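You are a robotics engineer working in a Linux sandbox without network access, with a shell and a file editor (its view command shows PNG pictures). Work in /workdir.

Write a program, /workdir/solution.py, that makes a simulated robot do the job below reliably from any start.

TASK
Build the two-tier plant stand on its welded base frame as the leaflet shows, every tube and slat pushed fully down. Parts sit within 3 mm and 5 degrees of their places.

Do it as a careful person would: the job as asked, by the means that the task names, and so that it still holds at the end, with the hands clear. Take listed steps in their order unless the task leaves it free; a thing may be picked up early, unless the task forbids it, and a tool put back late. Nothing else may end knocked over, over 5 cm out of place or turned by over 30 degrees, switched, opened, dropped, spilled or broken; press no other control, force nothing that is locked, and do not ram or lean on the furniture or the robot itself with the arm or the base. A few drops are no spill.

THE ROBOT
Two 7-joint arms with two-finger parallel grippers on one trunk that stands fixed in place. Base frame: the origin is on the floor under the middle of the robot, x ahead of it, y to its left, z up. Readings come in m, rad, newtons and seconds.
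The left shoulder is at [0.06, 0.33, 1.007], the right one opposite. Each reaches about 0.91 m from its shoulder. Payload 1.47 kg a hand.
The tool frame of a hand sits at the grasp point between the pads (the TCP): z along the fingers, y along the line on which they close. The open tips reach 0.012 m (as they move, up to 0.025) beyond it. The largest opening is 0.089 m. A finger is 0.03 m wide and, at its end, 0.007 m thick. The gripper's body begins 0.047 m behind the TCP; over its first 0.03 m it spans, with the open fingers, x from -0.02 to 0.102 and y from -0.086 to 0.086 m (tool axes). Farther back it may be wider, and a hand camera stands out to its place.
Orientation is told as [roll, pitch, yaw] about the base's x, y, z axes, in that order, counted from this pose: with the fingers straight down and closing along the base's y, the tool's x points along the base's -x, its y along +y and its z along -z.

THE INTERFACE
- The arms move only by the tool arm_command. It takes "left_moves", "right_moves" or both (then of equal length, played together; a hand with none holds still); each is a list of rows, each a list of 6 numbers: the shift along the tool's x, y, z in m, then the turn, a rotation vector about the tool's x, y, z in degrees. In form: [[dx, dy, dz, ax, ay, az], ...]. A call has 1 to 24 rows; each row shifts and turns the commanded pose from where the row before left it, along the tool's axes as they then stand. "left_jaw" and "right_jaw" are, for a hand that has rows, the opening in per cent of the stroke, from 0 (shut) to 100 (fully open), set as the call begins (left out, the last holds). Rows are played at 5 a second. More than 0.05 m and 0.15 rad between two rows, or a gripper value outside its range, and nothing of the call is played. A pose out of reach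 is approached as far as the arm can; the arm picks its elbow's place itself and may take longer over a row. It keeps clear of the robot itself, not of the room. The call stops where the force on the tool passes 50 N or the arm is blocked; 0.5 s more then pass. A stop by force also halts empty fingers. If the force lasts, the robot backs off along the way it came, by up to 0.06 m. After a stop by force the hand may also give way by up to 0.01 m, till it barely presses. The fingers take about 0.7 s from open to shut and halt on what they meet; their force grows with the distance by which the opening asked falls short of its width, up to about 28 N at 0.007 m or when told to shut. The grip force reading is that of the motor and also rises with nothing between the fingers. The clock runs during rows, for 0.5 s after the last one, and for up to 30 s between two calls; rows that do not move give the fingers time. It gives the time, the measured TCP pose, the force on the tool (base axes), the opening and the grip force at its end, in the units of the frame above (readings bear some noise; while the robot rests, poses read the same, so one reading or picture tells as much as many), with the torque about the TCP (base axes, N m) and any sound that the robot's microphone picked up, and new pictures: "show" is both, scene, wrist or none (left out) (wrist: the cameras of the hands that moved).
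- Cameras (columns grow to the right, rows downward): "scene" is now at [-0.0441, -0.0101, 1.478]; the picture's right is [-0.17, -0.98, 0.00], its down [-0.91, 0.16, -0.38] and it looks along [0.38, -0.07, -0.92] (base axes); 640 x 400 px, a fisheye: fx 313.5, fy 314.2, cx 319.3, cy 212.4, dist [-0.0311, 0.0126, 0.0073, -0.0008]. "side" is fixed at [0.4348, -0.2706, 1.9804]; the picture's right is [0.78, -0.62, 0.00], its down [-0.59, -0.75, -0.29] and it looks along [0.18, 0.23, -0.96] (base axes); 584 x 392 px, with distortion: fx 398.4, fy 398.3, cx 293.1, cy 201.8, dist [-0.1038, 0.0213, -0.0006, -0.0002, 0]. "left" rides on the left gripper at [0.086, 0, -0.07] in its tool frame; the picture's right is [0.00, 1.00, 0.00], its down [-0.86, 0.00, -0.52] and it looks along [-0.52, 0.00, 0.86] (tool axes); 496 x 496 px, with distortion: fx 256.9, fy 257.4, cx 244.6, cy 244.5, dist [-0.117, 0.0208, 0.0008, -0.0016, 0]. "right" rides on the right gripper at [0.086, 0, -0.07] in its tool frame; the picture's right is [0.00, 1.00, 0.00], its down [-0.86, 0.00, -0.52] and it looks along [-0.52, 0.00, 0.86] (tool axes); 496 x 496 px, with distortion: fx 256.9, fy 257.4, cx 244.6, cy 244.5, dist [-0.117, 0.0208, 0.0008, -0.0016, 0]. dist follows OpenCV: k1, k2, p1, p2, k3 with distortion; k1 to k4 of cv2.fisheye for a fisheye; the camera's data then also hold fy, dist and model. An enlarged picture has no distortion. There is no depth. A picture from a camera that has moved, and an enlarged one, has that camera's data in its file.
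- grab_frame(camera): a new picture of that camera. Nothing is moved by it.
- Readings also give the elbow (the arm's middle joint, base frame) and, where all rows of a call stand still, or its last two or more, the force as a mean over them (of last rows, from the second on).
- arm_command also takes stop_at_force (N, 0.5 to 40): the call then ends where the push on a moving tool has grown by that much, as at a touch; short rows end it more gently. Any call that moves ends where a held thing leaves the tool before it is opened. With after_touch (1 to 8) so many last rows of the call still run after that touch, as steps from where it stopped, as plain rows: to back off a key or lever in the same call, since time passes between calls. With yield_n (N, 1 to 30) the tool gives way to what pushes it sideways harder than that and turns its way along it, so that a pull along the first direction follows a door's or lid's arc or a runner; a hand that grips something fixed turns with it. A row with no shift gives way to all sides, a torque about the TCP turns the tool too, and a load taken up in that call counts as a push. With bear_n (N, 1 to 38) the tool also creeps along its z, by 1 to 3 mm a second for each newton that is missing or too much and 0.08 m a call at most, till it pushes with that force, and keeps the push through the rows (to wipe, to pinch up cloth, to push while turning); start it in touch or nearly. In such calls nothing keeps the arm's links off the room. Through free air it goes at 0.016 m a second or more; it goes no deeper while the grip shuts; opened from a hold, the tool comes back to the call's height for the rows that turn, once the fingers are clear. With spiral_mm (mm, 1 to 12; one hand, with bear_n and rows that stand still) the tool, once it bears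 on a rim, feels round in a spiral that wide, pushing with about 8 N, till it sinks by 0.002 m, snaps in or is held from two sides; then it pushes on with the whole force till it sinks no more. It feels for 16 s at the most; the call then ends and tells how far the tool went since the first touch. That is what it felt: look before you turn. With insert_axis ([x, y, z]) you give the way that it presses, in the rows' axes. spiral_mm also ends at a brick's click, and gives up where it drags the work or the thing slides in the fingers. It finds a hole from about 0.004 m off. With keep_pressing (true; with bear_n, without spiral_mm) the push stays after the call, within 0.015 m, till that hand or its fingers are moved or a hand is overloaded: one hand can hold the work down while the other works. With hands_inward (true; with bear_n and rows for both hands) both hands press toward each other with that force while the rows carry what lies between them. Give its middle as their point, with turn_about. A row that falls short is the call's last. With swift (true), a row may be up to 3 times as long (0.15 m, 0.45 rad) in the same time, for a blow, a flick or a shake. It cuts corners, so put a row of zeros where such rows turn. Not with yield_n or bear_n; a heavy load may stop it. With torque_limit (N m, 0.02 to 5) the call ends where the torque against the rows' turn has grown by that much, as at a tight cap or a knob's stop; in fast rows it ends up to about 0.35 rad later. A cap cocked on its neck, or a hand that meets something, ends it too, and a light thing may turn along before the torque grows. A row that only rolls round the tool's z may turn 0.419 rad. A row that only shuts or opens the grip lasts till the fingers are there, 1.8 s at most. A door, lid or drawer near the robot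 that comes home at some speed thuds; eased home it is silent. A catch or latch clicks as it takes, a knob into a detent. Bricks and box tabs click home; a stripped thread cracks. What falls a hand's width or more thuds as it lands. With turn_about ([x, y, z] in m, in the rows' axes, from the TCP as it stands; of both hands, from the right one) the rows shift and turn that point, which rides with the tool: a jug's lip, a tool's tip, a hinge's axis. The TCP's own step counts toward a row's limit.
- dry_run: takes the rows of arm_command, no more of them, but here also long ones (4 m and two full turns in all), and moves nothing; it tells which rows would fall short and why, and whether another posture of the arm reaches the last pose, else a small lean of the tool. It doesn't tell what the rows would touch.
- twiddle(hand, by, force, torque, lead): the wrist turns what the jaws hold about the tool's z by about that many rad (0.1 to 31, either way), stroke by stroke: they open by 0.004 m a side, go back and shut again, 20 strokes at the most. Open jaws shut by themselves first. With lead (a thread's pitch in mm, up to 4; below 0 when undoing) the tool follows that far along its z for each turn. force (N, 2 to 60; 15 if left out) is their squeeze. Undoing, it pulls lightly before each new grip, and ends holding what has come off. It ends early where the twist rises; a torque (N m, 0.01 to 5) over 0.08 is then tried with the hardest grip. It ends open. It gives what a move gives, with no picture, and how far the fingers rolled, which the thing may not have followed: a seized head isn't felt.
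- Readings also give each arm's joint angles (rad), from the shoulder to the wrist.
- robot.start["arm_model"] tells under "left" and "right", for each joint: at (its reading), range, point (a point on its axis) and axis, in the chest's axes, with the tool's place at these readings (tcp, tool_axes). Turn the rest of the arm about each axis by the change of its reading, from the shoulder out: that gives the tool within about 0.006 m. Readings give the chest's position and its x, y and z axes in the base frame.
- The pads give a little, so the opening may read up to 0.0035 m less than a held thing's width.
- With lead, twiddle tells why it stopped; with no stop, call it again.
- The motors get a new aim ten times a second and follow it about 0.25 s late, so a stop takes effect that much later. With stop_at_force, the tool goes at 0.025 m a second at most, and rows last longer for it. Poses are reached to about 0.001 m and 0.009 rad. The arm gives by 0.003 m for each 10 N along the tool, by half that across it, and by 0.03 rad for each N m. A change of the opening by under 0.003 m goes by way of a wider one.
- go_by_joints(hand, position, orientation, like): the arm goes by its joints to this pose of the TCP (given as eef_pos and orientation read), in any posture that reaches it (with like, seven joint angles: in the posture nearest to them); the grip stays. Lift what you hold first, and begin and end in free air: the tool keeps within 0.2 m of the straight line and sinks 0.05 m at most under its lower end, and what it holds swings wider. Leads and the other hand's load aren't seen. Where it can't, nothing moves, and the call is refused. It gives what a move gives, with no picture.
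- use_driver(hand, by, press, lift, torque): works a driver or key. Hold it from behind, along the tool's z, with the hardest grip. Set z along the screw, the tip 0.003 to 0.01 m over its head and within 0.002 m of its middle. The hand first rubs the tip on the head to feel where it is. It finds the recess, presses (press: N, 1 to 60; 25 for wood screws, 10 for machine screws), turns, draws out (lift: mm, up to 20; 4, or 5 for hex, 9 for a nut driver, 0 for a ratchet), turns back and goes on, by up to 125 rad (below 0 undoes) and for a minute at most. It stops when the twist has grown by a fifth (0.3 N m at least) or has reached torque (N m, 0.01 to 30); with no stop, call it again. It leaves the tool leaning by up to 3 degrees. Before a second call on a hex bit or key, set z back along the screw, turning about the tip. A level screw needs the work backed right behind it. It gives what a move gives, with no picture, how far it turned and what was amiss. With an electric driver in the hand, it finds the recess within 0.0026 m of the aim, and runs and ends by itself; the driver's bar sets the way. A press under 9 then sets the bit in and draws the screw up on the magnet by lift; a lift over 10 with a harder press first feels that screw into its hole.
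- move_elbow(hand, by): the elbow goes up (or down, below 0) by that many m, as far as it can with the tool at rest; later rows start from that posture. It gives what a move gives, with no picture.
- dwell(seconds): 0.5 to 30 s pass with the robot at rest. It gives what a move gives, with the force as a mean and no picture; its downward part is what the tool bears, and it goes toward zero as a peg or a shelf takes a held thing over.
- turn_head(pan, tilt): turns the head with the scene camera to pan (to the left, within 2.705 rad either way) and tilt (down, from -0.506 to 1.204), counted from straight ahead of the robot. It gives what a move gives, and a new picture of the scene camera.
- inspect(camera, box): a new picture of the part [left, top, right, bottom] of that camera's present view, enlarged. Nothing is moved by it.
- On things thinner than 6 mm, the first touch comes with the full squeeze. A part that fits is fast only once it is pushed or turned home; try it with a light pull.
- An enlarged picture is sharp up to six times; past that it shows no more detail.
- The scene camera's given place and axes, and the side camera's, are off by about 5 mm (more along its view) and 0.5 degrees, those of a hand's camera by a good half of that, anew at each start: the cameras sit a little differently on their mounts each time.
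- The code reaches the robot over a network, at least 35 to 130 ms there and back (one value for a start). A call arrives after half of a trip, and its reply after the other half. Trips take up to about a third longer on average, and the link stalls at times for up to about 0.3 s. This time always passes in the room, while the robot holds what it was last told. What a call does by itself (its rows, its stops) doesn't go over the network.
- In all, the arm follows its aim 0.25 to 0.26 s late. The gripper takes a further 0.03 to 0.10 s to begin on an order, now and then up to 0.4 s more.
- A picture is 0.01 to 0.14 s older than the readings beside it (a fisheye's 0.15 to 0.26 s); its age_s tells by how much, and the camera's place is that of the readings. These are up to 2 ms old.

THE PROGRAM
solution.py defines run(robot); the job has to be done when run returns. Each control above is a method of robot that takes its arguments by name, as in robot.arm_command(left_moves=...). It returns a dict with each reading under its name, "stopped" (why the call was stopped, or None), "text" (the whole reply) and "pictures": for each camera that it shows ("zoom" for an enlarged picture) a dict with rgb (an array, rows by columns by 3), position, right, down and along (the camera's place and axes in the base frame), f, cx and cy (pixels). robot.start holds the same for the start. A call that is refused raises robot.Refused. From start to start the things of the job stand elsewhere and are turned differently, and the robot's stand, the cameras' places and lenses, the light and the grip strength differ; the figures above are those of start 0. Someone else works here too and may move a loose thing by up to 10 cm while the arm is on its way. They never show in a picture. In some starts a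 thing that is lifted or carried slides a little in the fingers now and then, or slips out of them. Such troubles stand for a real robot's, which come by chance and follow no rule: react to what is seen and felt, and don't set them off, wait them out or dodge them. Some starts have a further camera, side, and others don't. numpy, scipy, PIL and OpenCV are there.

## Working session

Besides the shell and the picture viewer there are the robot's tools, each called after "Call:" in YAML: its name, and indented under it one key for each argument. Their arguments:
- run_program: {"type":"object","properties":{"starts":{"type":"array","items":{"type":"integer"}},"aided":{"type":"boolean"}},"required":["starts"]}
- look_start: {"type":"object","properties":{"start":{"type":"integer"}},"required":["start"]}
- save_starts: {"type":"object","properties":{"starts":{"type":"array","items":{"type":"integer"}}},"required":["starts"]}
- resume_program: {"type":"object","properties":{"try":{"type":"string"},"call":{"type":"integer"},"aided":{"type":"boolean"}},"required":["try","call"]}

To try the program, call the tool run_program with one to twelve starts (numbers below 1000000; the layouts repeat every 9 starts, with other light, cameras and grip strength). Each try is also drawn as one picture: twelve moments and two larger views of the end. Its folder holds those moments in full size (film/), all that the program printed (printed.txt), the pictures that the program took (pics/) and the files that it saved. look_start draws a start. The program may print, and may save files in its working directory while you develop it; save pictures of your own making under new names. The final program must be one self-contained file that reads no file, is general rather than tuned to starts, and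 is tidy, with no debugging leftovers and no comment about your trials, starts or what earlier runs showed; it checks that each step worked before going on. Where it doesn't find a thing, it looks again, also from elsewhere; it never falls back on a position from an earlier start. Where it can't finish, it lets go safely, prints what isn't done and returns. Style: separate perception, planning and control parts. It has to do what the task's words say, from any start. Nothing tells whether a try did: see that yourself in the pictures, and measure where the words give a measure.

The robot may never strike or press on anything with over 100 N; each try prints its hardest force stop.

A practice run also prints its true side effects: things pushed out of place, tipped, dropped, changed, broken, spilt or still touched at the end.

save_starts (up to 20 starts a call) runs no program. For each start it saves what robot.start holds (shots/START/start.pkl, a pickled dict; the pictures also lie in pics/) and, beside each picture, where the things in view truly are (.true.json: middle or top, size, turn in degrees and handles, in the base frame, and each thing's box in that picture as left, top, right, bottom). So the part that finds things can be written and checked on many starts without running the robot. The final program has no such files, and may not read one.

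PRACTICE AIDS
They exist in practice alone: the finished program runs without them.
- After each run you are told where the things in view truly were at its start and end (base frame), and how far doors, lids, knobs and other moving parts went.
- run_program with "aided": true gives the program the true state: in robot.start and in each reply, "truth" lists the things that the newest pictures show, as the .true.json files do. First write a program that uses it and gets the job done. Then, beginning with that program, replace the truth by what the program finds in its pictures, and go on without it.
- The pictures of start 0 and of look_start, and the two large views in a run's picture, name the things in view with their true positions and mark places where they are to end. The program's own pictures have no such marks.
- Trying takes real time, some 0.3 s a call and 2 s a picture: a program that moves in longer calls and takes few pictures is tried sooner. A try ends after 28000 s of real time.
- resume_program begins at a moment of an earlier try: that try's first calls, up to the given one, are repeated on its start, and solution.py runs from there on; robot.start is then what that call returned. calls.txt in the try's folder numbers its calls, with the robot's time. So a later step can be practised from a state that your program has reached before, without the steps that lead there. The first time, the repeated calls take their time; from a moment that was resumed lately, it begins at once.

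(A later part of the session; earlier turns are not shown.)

```bash
cd /workdir && cat src/c_planning.py
```

```text
# ======================================================================================================================
# Planning
# ======================================================================================================================

class Kinematics:
    """The joints of one arm, from the model that the robot gives."""

    EASY = np.array([0, 0.6, 0, 1.6, 0, 0.6, 0])
    WEIGHTS = np.array([1, 1, 1, 1, 1, 1, 0.3])
    HAND_LENGTH, WRIST_OFFSET, ARM_LENGTH = 0.247, 0.076, 0.649
    ELBOW_ROOM, WRIST_ROOM = 0.15, 0.06

    def __init__(self, start, hand):
        model = start["arm_model"][hand]
        chest = shift(*start["chest position"])
        chest[:3, :3] = np.array(start["chest axes"]).T
        tool = shift(*model["tcp"])
        tool[:3, :3] = np.array(model["tool_axes"]).T
        self.tool = chest @ tool
        self.zero, self.limits = np.array(model["at"]), np.array(model["range"]).T + [[0.12], [-0.12]]
        self.points = apply(chest, np.array(model["point"]))
        self.axes = unit(np.array(model["axis"]) @ chest[:3, :3].T)

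    def forward(self, joints):
        """The tool's pose, and a point on each joint's axis with that axis."""
        pose, points, axes = np.eye(4), np.empty((7, 3)), np.empty((7, 3))
        for i, angle in enumerate(joints - self.zero):
            points[i], axes[i] = apply(pose, self.points[i]), pose[:3, :3] @ self.axes[i]
            step = np.eye(4)
            step[:3, :3] = cv2.Rodrigues(self.axes[i] * angle)[0]
            step[:3, 3] = self.points[i] - step[:3, :3] @ self.points[i]
            pose = pose @ step
        return pose @ self.tool, points, axes

    def slack(self, tools):
        """How much nearer the shoulder the wrist can be than at full stretch, for one tool pose or many."""
        fingers = tools[..., :3, 2]
        reach = tools[..., :3, 3] - self.HAND_LENGTH * fingers - self.points[0]
        along = (reach * fingers).sum(-1)
        across = np.sqrt(np.maximum((reach * reach).sum(-1) - along ** 2, 0))
        return self.ARM_LENGTH - np.hypot(along, across - self.WRIST_OFFSET)

    def step(self, goal, joints, drift=np.zeros(7)):
        """The change of the joints toward the goal that is nearest to the drift, and the error that it starts from."""
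        pose, points, axes = self.forward(joints)
        error = np.r_[goal[:3, 3] - pose[:3, 3], 0.2 * cv2.Rodrigues(goal[:3, :3] @ pose[:3, :3].T)[0].ravel()]
        jacobian = np.r_[np.cross(axes, pose[:3, 3] - points).T, 0.2 * axes.T]
        change = jacobian.T @ np.linalg.solve(jacobian @ jacobian.T + 1e-4 * np.eye(6), error - jacobian @ drift)
        return change + drift, np.linalg.norm(error)

    def descend(self, goal, joints):
        """Joint angles that reach the goal, found from the given ones and drawn toward an easy posture, or None."""
        for rounds_left in range(70, -1, -1):
            change, error = self.step(goal, joints, (self.EASY - joints) * self.WEIGHTS * 0.15 * (rounds_left > 20))
            joints = np.clip(joints + change * min(1, 0.35 / (np.abs(change).max() + 1e-9)), *self.limits)
        return joints if error < 0.001 else None

    def posture(self, goal):
        """An easy posture for the goal that keeps the arm off the walls, or None."""
        if self.slack(goal) < 0.003:
            return None
        for wrist in ((0, 0.6, 0), (0, 0.6, 2.4), (0, 0.6, -2.4), (1.4, 1, 0), (-1.4, 1, 0), (0, -0.8, 0)):
            joints = self.descend(goal, np.r_[self.EASY[:4], wrist])
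            if joints is not None and np.abs(joints - self.EASY)[[0, 2]].max() < 1.5 and self.has_room(joints, []):
                return joints
        return None

    def can_follow(self, joints, poses, bodies):
        """Whether straight moves through the poses keep the arm smoothly within its range and clear of the bodies.
        In such moves the robot turns its joints as little as it can."""
        for start, goal in zip(poses, poses[1:]):
            distance, angle = gap(start, goal)
            for share in np.linspace(0, 1, 2 + int(max(distance / 0.01, angle / 0.04)))[1:]:
                change, error = self.step(between(start, goal, share), joints)
                joints = joints + change
                if (error > 0.02 or np.abs(change).max() > 0.35 or (np.clip(joints, *self.limits) != joints).any()
                        or not self.has_room(joints, bodies)):
                    return False
        return True

    def has_room(self, joints, bodies):
        """Whether the arm, from the elbow to the wrist, keeps off the walls and the bodies."""
        points = self.forward(joints)[1]
        spine = np.r_[np.linspace(points[3], points[4], 8), np.linspace(points[4], points[6], 3)]
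        return ((np.abs(spine[:, 1]) < WORK_SIDE - np.linspace(self.ELBOW_ROOM, self.WRIST_ROOM, len(spine))).all()
                and distances(spine, bodies).min() > self.WRIST_ROOM)


class Relief:
    """The height that a thing must keep over each place of the table to stay a margin away from everything."""

    CELL, CORNER, SIZE = 0.005, np.array([0.0, -0.8]), np.array([260, 320])

    def __init__(self, scene, margin, *left_out):
        tops = maximum_filter(self.tops(scene.bodies(*left_out)), 2 * round(margin / self.CELL) + 1)
        self.heights = np.maximum(tops + margin, self.tops([scene.bounds()]))

    def tops(self, bodies):
        places = self.CORNER + np.indices(self.SIZE).reshape(2, -1).T * self.CELL
        eye = np.array([0.7, 0, 1000])
        depth = cast(eye, np.c_[places, np.zeros(len(places))] - eye, bodies)[0]
        return eye[2] * (1 - np.minimum(depth, 1)).reshape(self.SIZE)

    def shortfall(self, points):
        """How much higher each set of points would have to be."""
        index = np.clip(np.rint((points[..., :2] - self.CORNER) / self.CELL).astype(int), 0, self.SIZE - 1)
        return (self.heights[index[..., 0], index[..., 1]] - points[..., 2]).max(-1)


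Grasp = namedtuple("Grasp", "pose width cost")
Target = namedtuple("Target", "pose slot cost")
Access = namedtuple("Access", "tool opening way")
Move = namedtuple("Move", "hand part grasp pick target")
Drag = namedtuple("Drag", "hand part tool way")
Leg = namedtuple("Leg", "goal posture")

BUILDING_DISTANCE = 0.655  # of the frame's middle from the robot


@cache
def gripper_points(opening, give=0.0):
    """Points on the gripper at an opening, and the room that each should keep."""
    points = surface_points(gripper_shape(opening), 0.006)
    return points, np.interp(points[:, 2], [-0.11, -0.03, 0], [0.008, 0.004, 0.0005]) - give


@cache
def grasps(shape):
    """The ways to grip a part across its length, as tool poses in the part's frame."""
    pad = np.array(list(product(np.linspace(-FINGER_HALF_WIDTH, FINGER_HALF_WIDTH, 16), [0],
                                np.linspace(-0.02, FINGER_REACH, 24))))
    if shape is TUBE:
        leans, offsets, usual = (-60, -68, -30, -22, -15, 0, 15, 30), (0.036, 0.02, 0), -60
    else:
        leans, offsets, usual = (30, 20, 38, 10, 45, 0, 55, -15, -30), (0, 0.02, -0.02, 0.045, -0.045, 0.07, -0.07), 30
    found = []
    for lean, offset, overlap, roll in product(leans, offsets, (0.007, -0.002, -0.007), (0, 90, 180, 270)):
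        width, height = 2 * shape.half[[1, 2] if roll % 180 == 0 else [2, 1]]
        tool = hand_pose((0, 0, 0), 0, lean)
        tool[2, 3] = -height / 2 - overlap - apply(tool, pad)[:, 2].min()
        touching = apply(tool, pad)
        tool[0, 3] = offset - touching[np.abs(touching[:, 2]) < height / 2, 0].mean()
        tool = turn(X, roll) @ tool
        room = distances(apply(tool, gripper_points(round(width + 0.005, 4))[0]), [Body(shape, np.eye(4))]).min()
        cost = abs(lean - usual) / 40 + abs(offset - offsets[0]) / 0.03 + np.interp(overlap, [-0.007, -0.002, 0], [2.5, 0.3, 0])
        if room > 0.002:
            found += [Grasp(half @ tool, round(width, 4), cost) for half in HALF_TURNS]
    return found


def is_clear(tools, points, margins, bodies):
    """Whether points that ride with the tool keep their margins from the bodies at all these tool poses."""
    for tool in tools:
        placed = apply(tool, points)
        centre, radius = (placed.max(0) + placed.min(0)) / 2, np.linalg.norm(np.ptp(placed, axis=0)) / 2
        for body in bodies:
            beyond = np.abs(apply(inverse(body.pose), centre) - body.shape.boxes[:, :3]) - body.shape.boxes[:, 3:6]
            near = body.shape.boxes[np.linalg.norm(np.maximum(beyond, 0), axis=1) < radius + np.max(margins)]
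            if len(near) and (distances(placed, [Body(Shape("near", near), body.pose)]) < margins).any():
                return False
    return True


@contextmanager
def supposing(body, pose):
    """Lets a body be at another pose for a while."""
    now, body.pose = body.pose, pose
    try:
        yield
    finally:
        body.pose = now


def along(tool, way, lengths):
    return [shift(*(way * length)) @ tool for length in lengths]


class Planner:
    """Chooses hands, grasps and paths that are within reach and clear of everything known."""

    WAY_LENGTH = 0.06

    def __init__(self, start, scene):
        self.scene = scene
        self.arms = {hand: Kinematics(start, hand) for hand in HANDS}

    def obstacles(self, *left_out):
        return self.scene.bodies(*left_out) + [self.scene.bounds()]

    def strain(self, hand, tools):
        """How awkward tool poses are for a hand; infinite where they plainly can't be taken."""
        slack = self.arms[hand].slack(tools)
        outward = SIDES[HANDS.index(hand)]
        corners = np.array([(0.102, 0, -0.047), (0, 0.05, -0.04), (0, -0.05, -0.04), (0, 0, FINGER_REACH)])
        lowest = (tools[..., 2, :3] @ corners.T).min(-1) + tools[..., 2, 3]
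        cost = (np.maximum(0.04 - slack, 0) * 25 + np.maximum(tools[..., 2, 2] + 0.75, 0)
                + np.maximum(-tools[..., 0, 0], 0) + np.maximum(-tools[..., 2, 0], 0)
                + np.maximum(outward * tools[..., 1, 2], 0) + np.maximum(-outward * tools[..., 1, 3], 0) * 3)
        return np.where((slack > 0.012) & (tools[..., 2, 2] < 0.2) & (lowest > self.scene.height), cost, np.inf)

    def can_take(self, hand, tool):
        """Whether the arm has a posture for the tool pose that touches nothing."""
        joints = self.arms[hand].posture(tool)
        return joints is not None and self.arms[hand].has_room(joints, self.scene.bodies())

    def access(self, hand, tool, width, obstacles, give=0.0):
        """The opening and the way by which the hand can come to a gripping pose and leave it, or None. The give is
        taken off the room that the gripper keeps."""
        closing = tool[:3, 1]
        ways = ([unit(Z - closing[2] * closing)] if abs(closing[2]) < 0.8 else []) + [-tool[:3, 2]]
        if not is_clear([tool], *gripper_points(round(width + 0.005, 4), give), obstacles):
            return None
        for way, extra in product(ways, (0.016, 0.01, 0.005)):
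            opening = round(width + extra, 4)
            path = along(tool, way, np.linspace(0, self.WAY_LENGTH, 6))
            if is_clear(path, *gripper_points(opening, give), obstacles) and self.arms[hand].slack(path[-1]) > 0.005:
                return Access(tool, opening, way) if self.can_take(hand, tool) else None
        return None

    def pick(self, hand, part, grasp):
        """The Access for taking a part with a grasp and lifting it, or None."""
        obstacles = self.obstacles(part)
        tool = part.pose @ grasp.pose
        access = self.access(hand, tool, grasp.width, obstacles)
        if access and is_clear(along(tool, Z, (0.02, 0.04)), *gripper_points(grasp.width), obstacles):
            return access
        return None

    def place(self, hand, part, grasp, target, give=0.0):
        """The Access for setting a held part down on a target from above and letting it go, or None."""
        obstacles = self.obstacles(part)
        tool = target.pose @ grasp.pose
        lowering = along(tool, Z, (0.0, 0.02, 0.04))
        others = [other for other in self.scene.loose if other is not part]
        if (self.arms[hand].slack(lowering[-1]) > 0.005
                and is_clear(lowering, *gripper_points(grasp.width, give), obstacles)
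                and is_clear(along(target.pose, Z, (0.0, 0.02)), part_points(part.shape), 0.002, others)
                and is_clear(along(target.pose, Z, (0.04, 0.08, 0.12)), part_points(part.shape), 0.002, obstacles)):
            return self.access(hand, tool, grasp.width, obstacles, give)
        return None

    def slot_targets(self, slots):
        return [Target(self.scene.frame.pose @ slot.pose @ symmetry, slot, 1.5 * rank)
                for rank, slot in enumerate(slots) for symmetry in slot.shape.symmetries]

    def best_move(self, parts, targets):
        """The easiest way to bring one of the parts to one of the targets with a single grasp, or None."""
        options = grasps(parts[0].shape)
        poses, costs = np.array([grasp.pose for grasp in options]), np.array([grasp.cost for grasp in options])
        picking = np.array([[self.strain(hand, part.pose @ poses) + self.reluctance(part) for part in parts]
                            for hand in HANDS])
        placing = np.array([[self.strain(hand, target.pose @ poses) + target.cost for target in targets]
                            for hand in HANDS])
        total = picking[:, :, None] + placing[:, None] + costs
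        picks, places = {}, {}
        for _ in range(2500):
            h, p, t, g = np.unravel_index(total.argmin(), total.shape)
            if np.isinf(total[h, p, t, g]):
                break
            hand, part = HANDS[h], parts[p]
            if (h, p, g) not in picks:
                picks[h, p, g] = self.pick(hand, part, options[g])
            if not picks[h, p, g]:
                total[h, p, :, g] = np.inf
            elif self.place(hand, part, options[g], targets[t]):
                return Move(hand, part, options[g], picks[h, p, g], targets[t])
            else:
                total[h, p, t, g] = np.inf
        return None

    def is_by_stand(self, part):
        offset = np.abs(apply(inverse(self.scene.frame.pose), part.position))
        return offset[0] < CORNER_X + 0.17 and offset[1] < CORNER_Y + 0.06

    def reluctance(self, part):
        """Parts that lie on or by the stand go first, then the nearer ones."""
        return 2 * (abs(part.position[1]) + part.position[0]) - 8 * self.is_by_stand(part)

    def resting_places(self, part):
        """Free places on the table for a part, each as its pose at rest and the Targets that lead to that."""
        shape, scene = part.shape, self.scene
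        attitudes = {SLAT: [np.eye(4)], TUBE: [turn(Y, -90), np.eye(4)], RAIL: [turn(X, a) for a in (0, 90, -90)]}[shape]
        spots = product((0.68, 0.62, 0.75), (0.24, -0.24, 0.3, -0.3, 0.37, -0.37, 0.44, -0.44), (0, 45, -45, 90))
        obstacles = self.obstacles(part)[1:]
        for (x, y, yaw), attitude in product(sorted(spots, key=lambda spot: (abs(spot[2]), abs(spot[1]))), attitudes):
            rest = lowered(Body(shape, shift(x, y) @ turn(Z, yaw) @ attitude), scene.height)
            on_table = apply(rest, part_points(shape))[:, 0].min() > scene.front + 0.04
            if on_table and is_clear([rest], part_points(shape), 0.03, obstacles):
                tilts = (0, 45, -45) if shape is SLAT else (0,)
                poses = [(lowered(Body(shape, rest @ turn(X, tilt)), scene.height + 0.007 * (tilt != 0)), abs(tilt) / 15)
                         for tilt in tilts]
                yield rest, [Target(pose @ symmetry, None, cost) for pose, cost in poses for symmetry in shape.symmetries]

    def can_grip(self, part):
        options = grasps(part.shape)
        poses = part.pose @ np.array([grasp.pose for grasp in options])
        return any(self.pick(hand, part, options[g])
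                   for hand in HANDS for g in np.flatnonzero(np.isfinite(self.strain(hand, poses))))

    def set_aside(self, part, slots=None):
        """A move that puts a part on a free place, from which one of the slots can be filled if any are given."""
        for rest, targets in islice(self.resting_places(part), 60 * self.can_grip(part)):
            move = self.best_move([part], targets)
            with supposing(part, rest):
                if move and (not slots or self.best_move([part], self.slot_targets(slots))):
                    return move
        return None

    def within_grasp(self, part, shifts):
        """For each of many level shifts of a part, whether a hand could grip it there from above."""
        relief, found = Relief(self.scene, 0.005, part), np.zeros(len(shifts), bool)
        for grasp in grasps(part.shape):
            tool = part.pose @ grasp.pose
            if grasp.cost < 3 and tool[2, 2] < -0.5:
                tools = np.tile(tool, (len(shifts), 1, 1))
                tools[:, :3, 3] += shifts
                due = ~found & (np.minimum(*(self.strain(hand, tools) for hand in HANDS)) < 2)
                points = gripper_points(round(grasp.width + 0.005, 4))[0]
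                points = apply(tool, points[points[:, 2] > -0.12][::3])
                found[due] = relief.shortfall(points + shifts[due, None]) < 0.005
        return found

    def leeway(self, part, shifts):
        """For each of many level shifts of a part, how far it would be from the other things on the table."""
        things, raised = self.obstacles(part)[1:], Body(part.shape, shift(z=0.002) @ part.pose)
        points = apply(raised.pose, np.random.default_rng(0).permutation(part_points(part.shape))[:120])
        middles = np.vstack([apply(thing.pose, thing.shape.boxes[:, :3]) for thing in things])
        return np.min([distances(point + shifts, things) for point in points]
                      + [distances(middle - shifts, [raised]) - PIN[0] / 2 for middle in middles], 0)

    def drag_ways(self, part):
        """Straight shifts along the easiest ways by which a part can slide to where it can be gripped."""
        cell, nearest = 0.01, apply(part.pose, part_points(part.shape))[:, 0].min()
        shifts = np.array(list(product(range(-25, 21), range(-35, 36), [0]))) * cell
        shifts = shifts[shifts[:, 0] >= min(self.scene.front + 0.02 - nearest, 0)]
        tree, origin, room = KDTree(shifts), np.linalg.norm(shifts, axis=1).argmin(), self.leeway(part, shifts)
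        steps = tree.sparse_distance_matrix(tree, 1.5 * cell, output_type="coo_matrix")
        least = min(room[origin], 0) - 0.002
        tolls = np.where(room > least, np.interp(room, [0, 0.015], [2, 1]), 60)
        costs, before = dijkstra(steps.multiply(tolls), indices=origin, return_predecessors=True)
        handy = self.within_grasp(part, shifts) & (room > least)
        costs = np.where(handy, costs + 2 * (steps @ ~handy), np.inf)
        for _ in range(20):
            place = costs.argmin()
            if np.isinf(costs[place]):
                return
            costs[tree.query_ball_point(shifts[place], 1.5 * cell)] = np.inf
            with supposing(part, shift(*shifts[place]) @ part.pose):
                place = place if self.set_aside(part) else origin
            while place != origin:
                if self.leeway(part, np.linspace(0, shifts[place], 40)).min() > least:
                    yield shifts[place]
                place = before[place]

    def drag(self, part):
        """A Drag for a part that can't be gripped where it lies, or None."""
        obstacles, tools = self.obstacles(part), []
        points, margins = gripper_points(0.0)
        for offset, heading, lean in product((0, 0.5, -0.5), range(0, 360, 30), (15, 30, 45, 60)):
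            above = apply(part.pose, offset * part.shape.half[0] * X) + 0.3 * Z
            tool = hand_pose((0, 0, 0), heading, lean)
            tip = apply(tool, np.array([-FINGER_HALF_WIDTH, 0, FINGER_REACH]))
            tools.append((abs(offset) * 2, shift(*(above - cast(above, -Z[None], [part])[0] * Z - tip)) @ tool))
        options = sorted(((cost + self.strain(hand, tool), hand, tool) for cost, tool in tools for hand in HANDS),
                         key=lambda option: option[0])
        options = [(hand, tool) for cost, hand, tool in options if np.isfinite(cost)
                   and is_clear(along(tool, Z, (0, 0.02, 0.04)), points, margins, obstacles)
                   and is_clear([tool], points, margins - 0.004, [part])]
        options = list(islice((option for option in options if self.can_take(*option)), 40))
        for way in self.drag_ways(part) if options else []:
            for hand, tool in options:
                path = along(tool, way, np.linspace(1, 0, 2 + int(np.linalg.norm(way) / 0.015)))
                if (np.isfinite(self.strain(hand, path[0])) and is_clear(path, points, margins, obstacles)
                        and self.can_take(hand, path[0])):
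                    return Drag(hand, part, tool, way)
        return None

    def next_move(self, slots):
        """The Move that fills one of the slots; or else a Move or Drag that brings a part to where that can be done,
        or that clears one out of the way; or None. Parts on or by the stand come first, while there is most room."""
        parts = sorted((part for part in self.scene.loose if part.shape is slots[0].shape), key=self.reluctance)
        for choice in filter(None, ([part for part in parts if self.is_by_stand(part)], parts)):
            move = self.best_move(choice, self.slot_targets(slots))
            for part in choice[:2]:
                move = move or self.set_aside(part, slots)
            for part in choice:
                move = move or (None if self.set_aside(part) else self.drag(part))
            if move:
                return move
        moves = (self.set_aside(part) or self.drag(part) for part in self.scene.loose if parts and self.is_by_stand(part))
        return next(filter(None, moves), None)

    def arch(self, hand, start, goal, points, margin, bends=()):
        """The poses above the start, at a bend if one helps, and above the goal, between which the points that ride
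        with the tool pass over everything. A low and short way is taken, away from the table's edge."""
        relief, shares = Relief(self.scene, margin), np.linspace(0, 1, 40)
        turned = np.array([points @ between(start, goal, share)[:3, :3].T for share in shares])
        ends, floor, options = np.array([start[:2, 3], goal[:2, 3]]), min(start[2, 3], goal[2, 3]), []
        for bend in [ends.mean(0), *bends]:
            lengths = np.linalg.norm(ends - bend, axis=1) + 1e-6
            bend_share = lengths[0] / lengths.sum()
            line = np.array([np.interp(shares, [0, bend_share, 1], values) for values in zip(ends[0], bend, ends[1])]).T
            height = max(relief.shortfall(turned + np.c_[line, np.zeros(len(line))][:, None]).max(), floor)
            exposure = np.maximum(self.scene.front + 0.14 - line[:, 0], 0).mean()
            options.append((4 * height + lengths.sum() + 2 * exposure + 0.01 * bool(options), height, bend, bend_share))
        best = min(options, key=lambda option: option[0])
        _, needed, bend, bend_share = best
        for height in np.linspace(min(needed, max(floor, self.scene.height + 0.4)), floor, 16):
            poses = [shift(z=max(height - pose[2, 3], 0)) @ pose for pose in (start, goal)]
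            if min(self.arms[hand].slack(pose) for pose in poses) > 0.003:
                break
        if best is not options[0]:
            poses.insert(1, between(*poses, bend_share))
            poses[1][:2, 3] = bend
        return poses

    def route(self, hand, joints, start, goal, opening, load=None):
        """The Legs that lead up, over and down to the goal. An empty hand swings over into an easy posture; a load,
        posed in the tool's frame, is carried in straight moves where the arm can make them."""
        arm, points, bends = self.arms[hand], gripper_points(round(opening, 2))[0], []
        posture = arm.posture(goal)
        if load:
            points = np.r_[points[points[:, 2] > -0.15][::2], apply(load.pose, part_points(load.shape))]
            bends = np.array(list(product(np.arange(0.58, 0.76, 0.025), np.arange(-0.36, 0.37, 0.04))))
        if load or posture is None or np.abs(posture - joints).max() < 0.5:
            for choice in (bends, []):
                poses = self.arch(hand, start, goal, points, 0.015, choice) + [goal]
                if arm.can_follow(joints, [start] + poses, self.scene.bodies()):
                    return [Leg(pose, None) for pose in poses]
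        up, over = self.arch(hand, start, goal, points, 0.06)
        return [Leg(up, None), Leg(over, posture), Leg(goal, None)]

    def inspection_pose(self, hand, tool, part):
        """A tool pose near the given one at which a held upright hangs over bare table and shows its lower end."""
        things = self.scene.bodies()[1:]
        offsets = sorted(product(np.arange(-0.06, 0.07, 0.015), repeat=2),
                         key=lambda offset: np.hypot(*offset) + max(self.scene.front + 0.1 - part.position[0] - offset[0], 0))
        for offset in offsets:
            moved = shift(*offset, 0)
            eye, foot = apply(moved @ tool, np.array([0.086, 0, -0.07])), apply(moved, part.position - TUBE.half[0] * Z)
            behind = foot + (foot - eye) * (self.scene.height - foot[2]) / (foot[2] - eye[2])
            if (behind[0] > self.scene.front + 0.03 and distances(np.linspace(foot, behind, 5), things).min() > 0.022
                    and self.arms[hand].slack(moved @ tool) > 0.008
                    and is_clear([moved @ tool], *gripper_points(BAR), things)):
                return moved @ tool
        return tool

    def building_place(self):
        """The frame's pose for building, near enough for the hands to lie along the slats, and what is in the way."""
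        now, options = self.scene.frame.pose, []
        points = apply(shift(z=0.001), part_points(FRAME))
        holder = self.scene.holder
        roomy = 0.0 if holder is None else np.sign(holder.position[1]) * min(abs(holder.position[1]) - 0.235, 0)
        for y in sorted(np.arange(-0.025, 0.026, 0.005), key=lambda y: abs(y - roomy)):
            goal = shift(BUILDING_DISTANCE, y, self.scene.height)
            path = [between(now, goal, share) for share in np.linspace(0.2, 1, 5)]
            options.append((goal, [body for body in self.scene.others()[1:] if not is_clear(path, points, 0.008, [body])]))
        return min(options, key=lambda option: len(option[1]))
```

```bash
cd /workdir && cat src/d_control.py src/e_job.py
```

```text
# ======================================================================================================================
# Control
# ======================================================================================================================

class Setback(Exception):
    """Something didn't go as planned, and the scene has to be looked over."""


class Arm:
    """Moves one arm and checks each reply."""

    FINGERS_DOWN = np.diag([-1.0, 1.0, -1.0])
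    STILL = [0.0] * 6

    def __init__(self, robot, hand):
        self.robot, self.hand = robot, hand
        self.mount, self.grey = np.zeros(6), None
        self.held_width = None
        self.note(robot.start)

    def note(self, reply):
        """Takes the readings of a reply; whether the call ended at a touch that it was asked to feel for."""
        self.tool = shift(*reply[f"{self.hand}_eef_pos"])
        self.tool[:3, :3] = Rotation.from_euler("xyz", reply[f"{self.hand}_orientation"]).as_matrix() @ self.FINGERS_DOWN
        self.opening = reply[f"{self.hand}_grip_width"]
        self.joints, self.force = np.array(reply[f"{self.hand}_joint angles"]), np.array(reply[f"{self.hand}_force"])
        stopped = reply["stopped"] or ""
        if self.held_width and ("left the tool" in stopped or self.opening < self.held_width / 2):
            self.held_width = None
            raise Setback(f"the part slipped out of the {self.hand} hand")
        if "blocked" in stopped or "passed its limit" in stopped:
            raise Setback(f"the {self.hand} arm was stopped: {stopped}")
        return bool(stopped)

    def command(self, rows, opening=None, **options):
        options[f"{self.hand}_moves"] = rows
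        if opening is not None:
            options[f"{self.hand}_jaw"] = float(np.clip(100 * opening / STROKE, 0, 100))
        try:
            return self.robot.arm_command(**options)
        except self.robot.Refused as refusal:
            raise Setback(f"the {self.hand} arm refused a move: {refusal}") from None

    def move(self, goal, step=0.03, touch=None):
        """Goes straight to the goal, by so much a row; with a touch force, whether it ended at such a touch."""
        distance, angle = gap(self.tool, goal)
        count = int(max(distance / step, angle / 0.11)) + 1
        poses = [between(self.tool, goal, share) for share in np.linspace(0, 1, count + 1)]
        rows = [(twist_of(inverse(a) @ b) / [1, 1, 1, DEGREE, DEGREE, DEGREE]).tolist() for a, b in zip(poses, poses[1:])]
        options = {"stop_at_force": touch} if touch else {}
        return any(self.note(self.command(rows[first:first + 24], **options)) for first in range(0, count, 24))

    def glide(self, goal, touch=6):
        """A short move close to things, which mustn't meet any."""
        if self.move(goal, 0.005, touch):
            raise Setback(f"the {self.hand} hand touched something on its way")

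    def settle(self, goal):
        """Takes out what is left of the way to the goal."""
        for _ in range(2):
            distance, angle = gap(self.tool, goal)
            if distance < 0.0013 and angle < 0.01:
                return
            self.glide(goal)
        distance, angle = gap(self.tool, goal)
        if distance > 0.004 or angle > 0.04:
            raise Setback(f"the {self.hand} hand can't take its pose")

    def swing(self, goal, posture):
        """Goes to the goal by the joints, into the given posture; whether the robot took that on."""
        orientation = Rotation.from_matrix(goal[:3, :3] @ self.FINGERS_DOWN).as_euler("xyz")
        try:
            self.note(self.robot.go_by_joints(hand=self.hand, position=goal[:3, 3].tolist(),
                                              orientation=orientation.tolist(), like=posture.tolist()))
        except self.robot.Refused:
            return False
        return True

    def open(self, opening):
        self.held_width = None
        self.note(self.command([self.STILL], opening))

    def grip(self, width):
        """Shuts the fingers on a part of that width."""
        self.note(self.command([self.STILL], 0))
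        if not -0.004 < self.opening - width < 0.003:
            raise Setback(f"the {self.hand} hand shut to {self.opening * 1000:.0f} mm instead of {width * 1000:.0f} mm")
        self.held_width = width

    def push(self, goal, force):
        """Goes down slowly toward the goal, up to that force; whether something bore the push."""
        return self.move(goal, 0.003, touch=force) or self.force[2] > force / 3

    def feel_down(self, force):
        """Bears down and feels round until what the hand holds sinks in."""
        down = (-self.tool[2, :3]).tolist()
        self.note(self.command([self.STILL] * 3, bear_n=force, spiral_mm=5, insert_axis=down))

    def wipe(self, way, force):
        """Moves level by the way, bearing down all along."""
        count = int(np.linalg.norm(way) / 0.006) + 1
        row = [*(way @ self.tool[:3, :3] / count).tolist(), 0.0, 0.0, 0.0]
        self.note(self.command([self.STILL] * 2 + [row] * count, bear_n=force, insert_axis=(-self.tool[2, :3]).tolist()))

    def look(self):
        reply = self.command([self.STILL] * 2, show="wrist")
        self.note(reply)
        picture = reply["pictures"][self.hand]
        if self.grey is None:
            self.grey = colour_cast(picture["rgb"])
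        return View(self.hand, picture, self.tool, self.opening, self.mount, self.grey)


# ======================================================================================================================
# The job
# ======================================================================================================================

class Builder:
    """Works through the leaflet, and looks the table over after every setback."""

    PATIENCE = 10

    def __init__(self, robot):
        self.scene = Scene()
        self.planner = Planner(robot.start, self.scene)
        self.arms = {hand: Arm(robot, hand) for hand in HANDS}
        self.active = None
        self.surveys = 0

    # ---------------------------------------------------------------------------------------------------- getting about

    def over_table(self, hand, x, y, height, heading, lean):
        """A tool pose that is mirrored for the right hand."""
        side = SIDES[HANDS.index(hand)]
        return hand_pose((x, side * y, self.scene.height + height), side * heading, lean)

    def waiting_pose(self, hand):
        return self.over_table(hand, 0.54, 0.37, 0.32, 0, 35)

    def use(self, hand):
        """The arm for the next piece of work, after the other one has made room."""
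        if self.active not in (None, hand):
            self.travel(self.arms[self.active], self.waiting_pose(self.active))
        self.active = hand
        return self.arms[hand]

    def travel(self, arm, goal, load=None):
        """Goes up, over and down to the goal. A load is the held part, posed in the tool's frame."""
        for leg in self.planner.route(arm.hand, arm.joints, arm.tool, goal, arm.opening, load):
            distance, angle = gap(arm.tool, leg.goal)
            if (distance > 0.003 or angle > 0.02) if leg.posture is None else not arm.swing(*leg):
                arm.move(leg.goal)
        distance, angle = gap(arm.tool, goal)
        if distance > 0.02 or angle > 0.1:
            raise Setback(f"the {arm.hand} hand fell short of its goal")

    def unfold(self):
        """Brings both hands from wherever they start to their waiting poses."""
        for hand in reversed(HANDS):
            arm, goal = self.arms[hand], self.waiting_pose(hand)
            if not arm.swing(goal, self.planner.arms[hand].posture(goal)):
                arm.move(goal)

    # ---------------------------------------------------------------------------------------------------------- looking

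    def look_from(self, hand, poses):
        arm, views = self.use(hand), []
        for pose in poses:
            if self.planner.arms[hand].slack(pose) > 0.01:
                self.travel(arm, pose)
                if arm.opening > 0.002:
                    arm.open(0)
                views.append(arm.look())
        return views

    def overview(self):
        """Views of the whole table, from other places each time."""
        dx, dy = ((0, 0), (0.03, -0.04), (-0.03, 0.03), (0.04, 0.03), (-0.02, -0.05))[self.surveys % 5]
        spots = [(0.56, 0.33, 0.29, 0, 35), (0.7, 0.36, 0.26, 0, 25), (0.6, 0.12, 0.29, 0, 35)]
        if self.scene.seated:
            spots[2:] = [(0.72, 0.14, 0.28, -20, 30), (0.54, 0.08, 0.27, 0, 45)]
        self.surveys += 1
        return [view for hand in sorted(HANDS, key=lambda hand: hand != self.active)
                for view in self.look_from(hand, [self.over_table(hand, x + dx, y + dy, *rest) for x, y, *rest in spots])]

    def first_look(self):
        """Finds the frame, and by it the table's height and the errors of the camera mounts; then the parts."""
        scene, views = self.scene, self.overview()
        pose = first_sight(views, scene)
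        if pose is None:
            raise Setback("the base frame isn't to be seen")
        scene.frame = Body(FRAME, pose)
        x, y = pose[:2, 3]
        close = []
        for hand in sorted(HANDS, key=lambda hand: hand != self.active):
            side = SIDES[HANDS.index(hand)]
            close += self.look_from(hand, [self.over_table(hand, x + dx, side * y + dy, *rest) for dx, dy, *rest in
                                           ((-0.055, 0, 0.18, 0, 22), (-0.065, 0.07, 0.18, -90, 30), (-0.095, 0.02, 0.19, -20, 55))])
        calibration = calibrate(views + close, scene)
        if calibration is None:
            scene.frame = None
            raise Setback("the views of the base frame don't agree")
        mounts, scene.frame.pose = calibration
        for view in views + close:
            view.remount(mounts[view.hand])
        for hand, arm in self.arms.items():
            arm.mount = mounts[hand]
        scene.height = scene.frame.position[2]
        scene.front = table_front(views, scene)
        take_stock(views, scene)

    def survey(self):
        if not self.scene.frame:
            self.first_look()
        elif not take_stock(self.overview(), self.scene):
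            raise Setback("the stand isn't to be seen")

    def check_stand(self, view, spread):
        if update_stand([view], self.scene, self.scene.others(), spread).missed > REFUTED:
            raise Setback("the stand isn't where it should be")

    # ------------------------------------------------------------------------------------------------- moving the frame

    def bring_frame(self):
        """Draws the frame by its near bar to where the hands can lie along the slats."""
        scene = self.scene
        goal, in_the_way = self.planner.building_place()
        for part in in_the_way:
            move = part in scene.loose and (self.planner.set_aside(part) or self.planner.drag(part))
            if move:
                return self.carry_out(move)
        arm, hold = self.use("left"), hand_pose((-CORNER_X, 0, 0.034), -90, 30)
        self.travel(arm, shift(z=0.09) @ scene.frame.pose @ hold)
        arm.open(0.04)
        self.check_stand(arm.look(), NUDGED)
        tool = scene.frame.pose @ hold
        arm.move(shift(z=0.04) @ tool)
        arm.settle(shift(z=0.04) @ tool)
        arm.glide(tool)
        arm.grip(BAR)
        self.check_stand(arm.look(), RESTING)
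        grip = inverse(scene.frame.pose) @ arm.tool
        stuck = arm.move(goal @ grip, 0.005, touch=20)
        scene.frame.pose = levelled(arm.tool @ inverse(grip), scene.height)
        arm.open(0.04)
        arm.move(shift(z=0.09) @ arm.tool)
        self.check_stand(arm.look(), NUDGED)
        if stuck:
            raise Setback("the base frame is stuck")

    # ------------------------------------------------------------------------------------------------- handling a part

    def pick_up(self, arm, move):
        """Takes the part, with a close look before and after the grip; the part as posed in the tool's frame."""
        scene, part, access = self.scene, move.part, move.pick
        self.travel(arm, along(access.tool, access.way, [Planner.WAY_LENGTH])[0])
        arm.open(access.opening)
        found = fit(part, [arm.look()], scene.bodies(part), RESTING)
        if found.missed > REFUTED or gap(found.pose, part.pose)[0] > 0.008:
            raise Setback(f"the {part.shape.name} isn't where it was")
        if found.quality > GOOD_FIT:
            part.pose = found.pose
        tool = part.pose @ move.grasp.pose
        near = along(tool, access.way, [0.035])[0]
        arm.glide(near)
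        arm.settle(near)
        if arm.move(tool, 0.005, touch=5) and gap(arm.tool, tool)[0] > 0.004:
            raise Setback(f"the fingers met something beside the {part.shape.name}")
        arm.grip(move.grasp.width)
        scene.loose.remove(part)
        load = Body(part.shape, inverse(move.grasp.pose @ motion(twist_of(inverse(tool) @ arm.tool) * [1, 0, 1, 0, 1, 0])))
        if not self.check_load(arm, load, arm.look()):
            raise Setback(f"the {part.shape.name} isn't in the hand as it should be")
        if arm.move(shift(z=0.035) @ arm.tool, 0.005, touch=20):
            raise Setback(f"the {part.shape.name} is caught")
        return load

    def check_load(self, arm, load, view):
        """Takes from the view how the part lies in the hand now; false if it isn't there to be seen."""
        found = fit_in_hand(Body(load.shape, arm.tool @ load.pose), view, self.scene)
        if found.missed < CONFIRMED and found.support > 12:
            load.pose = inverse(arm.tool) @ found.pose
        return found.missed < REFUTED

    def choose_target(self, arm, load, targets):
        """The first of the targets that the part can be brought to as it lies in the hand, with its Access."""
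        grasp, part = Grasp(inverse(load.pose), round(arm.held_width, 4), 0), Body(load.shape, arm.tool @ load.pose)
        for target in targets:
            if np.isfinite(self.planner.strain(arm.hand, shift(z=0.004) @ target.pose @ grasp.pose)):
                access = (self.planner.place(arm.hand, part, grasp, target)
                          or self.planner.place(arm.hand, part, grasp, target, give=0.004))
                if access:
                    return target, access
        return None, None

    def seat(self, arm, load, target):
        """Lines the part up over its pins or plugs and pushes it down; whether it went home."""
        scene, slot = self.scene, target.slot
        place = inverse(scene.frame.pose) @ target.pose

        def tool_at(height):
            return shift(z=height) @ scene.frame.pose @ place @ inverse(load.pose)

        def height_now():
            return arm.tool[2, 3] - tool_at(0)[2, 3]

        for attempt in range(3):
            hover = tool_at(slot.depth + 0.012)
            if load.shape is TUBE:
                hover = self.planner.inspection_pose(arm.hand, hover, Body(TUBE, hover @ load.pose))
            if attempt == 0:
                self.travel(arm, shift(z=0.015) @ hover, load)
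            arm.move(hover, 0.005, touch=6)
            view = arm.look()
            if (not self.check_load(arm, load, view)
                    or update_stand([view], scene, scene.others() + [Body(load.shape, arm.tool @ load.pose)]).missed > REFUTED
                    or not self.choose_target(arm, load, [target._replace(pose=scene.frame.pose @ place)])[0]):
                return False
            if gap(arm.tool, tool_at(slot.depth + 0.012))[0] > 0.006:
                arm.move(tool_at(slot.depth + 0.012), 0.01)
            if not arm.move(tool_at(slot.depth + 0.004), 0.005, touch=6):
                arm.settle(tool_at(slot.depth + 0.004))
            borne = arm.push(tool_at(-0.012), 12)
            if 0.004 < height_now() < slot.depth + 0.004:
                arm.feel_down(18)
            if borne and -0.008 < height_now() < 0.004:
                return True
            arm.move(shift(z=slot.depth + 0.012 - height_now()) @ arm.tool, 0.005)
        return False

    def let_go(self, arm, access):
        arm.open(min(access.opening, arm.held_width + 0.01))
        arm.move(along(arm.tool, access.way, [0.02])[0], 0.006)
        arm.move(along(arm.tool, access.way, [Planner.WAY_LENGTH - 0.01])[0], 0.02)

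    def set_down(self, arm, load, targets):
        """Lays the held part on the first free place that suits the grip."""
        target, access = self.choose_target(arm, load, targets)
        if not target:
            raise Setback(f"there is no place to put the {load.shape.name}")
        self.travel(arm, shift(z=0.025) @ access.tool, load)
        arm.move(shift(z=-0.002) @ access.tool, 0.004, touch=5)
        self.let_go(arm, access)

    def draw_along(self, arm, drag):
        """Sets the shut fingertips on a part and draws it along."""
        self.travel(arm, shift(z=0.04) @ drag.tool)
        arm.open(0)
        if arm.move(shift(z=-0.01) @ drag.tool, 0.005, touch=3):
            arm.wipe(drag.way, 6)
        arm.move(shift(z=0.03) @ arm.tool, 0.01)

    def carry_out(self, move):
        """Takes one part to the stand, or to a better place on the table."""
        scene, arm = self.scene, self.use(move.hand)
        if isinstance(move, Drag):
            self.draw_along(arm, move)
            raise Setback(f"the {move.part.shape.name} couldn't be gripped where it lay, and was drawn aside")
        load = self.pick_up(arm, move)
        if move.target.slot:
            targets = [move.target] + self.planner.slot_targets(scene.open_slots())
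            target, access = self.choose_target(arm, load, targets)
            if target and self.seat(arm, load, target):
                self.let_go(arm, access)
                scene.seated.append(target.slot)
                view = arm.look()
                update_stand([view], scene, scene.others())
                found, error = misplacement(target.slot, [view], scene)
                if found.missed > REFUTED or (found.quality > GOOD_FIT and error > 0.009):
                    raise Setback(f"{target.slot.name} doesn't look seated")
                return print(f"{target.slot.name} is in place")
        part = Body(load.shape, arm.tool @ load.pose)
        spare = (target for _, targets in self.planner.resting_places(part) for target in targets)
        self.set_down(arm, load, spare if move.target.slot else [move.target, *spare])
        raise Setback(f"the {load.shape.name} was put down, to be taken anew")

    # ---------------------------------------------------------------------------------------------------- the whole job

    def back_off(self):
        """Lowers whatever is still held until it rests, lets go, and takes the hand up."""
        if self.active:
            arm = self.arms[self.active]
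            if arm.held_width:
                arm.move(shift(z=self.scene.height + 0.02 - arm.tool[2, 3]) @ arm.tool, 0.005, touch=5)
            if 0.002 < arm.opening < STROKE / 2:
                arm.open(arm.opening + 0.007)
            way = Z if abs(arm.tool[2, 1]) < 0.8 else -arm.tool[:3, 2]
            arm.move(along(arm.tool, way, [0.05])[0], 0.005, touch=15)

    def advance(self):
        """Does the next thing that is to be done."""
        scene, slots = self.scene, self.scene.open_slots()
        offset = scene.frame.position[:2] - (BUILDING_DISTANCE, 0)
        if not scene.seated and (np.abs(offset) > (0.012, 0.035)).any():
            return self.bring_frame()
        move = self.planner.next_move(slots)
        if not move:
            raise Setback(f"no part is to be had for {slots[0].name}")
        self.carry_out(move)

    def build(self):
        """Goes on until a last look shows the stand complete, or until setbacks keep it from getting any further."""
        setbacks, furthest = 0, 0
        self.unfold()
        while setbacks < self.PATIENCE:
            try:
                if setbacks:
                    self.back_off()
                self.survey()
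                while self.scene.open_slots():
                    self.advance()
                self.survey()
                if not self.scene.open_slots():
                    return True
                raise Setback("the last look shows a part out of place")
            except Setback as setback:
                print(f"setback: {setback}")
                setbacks = 1 if len(self.scene.seated) > furthest else setbacks + 1
                furthest = max(furthest, len(self.scene.seated))
        return False

    def withdraw(self, done):
        try:
            if not done:
                self.back_off()
            for hand, arm in self.arms.items():
                self.travel(arm, self.waiting_pose(hand))
        except Setback as setback:
            print(f"the hands may not be clear: {setback}")


def run(robot):
    builder = Builder(robot)
    done = builder.build()
    builder.withdraw(done)
    if done:
        print("the plant stand is built")
    else:
        print("not done:", ", ".join(slot.name for slot in SLOTS if slot not in builder.scene.seated) or "the last check")
```

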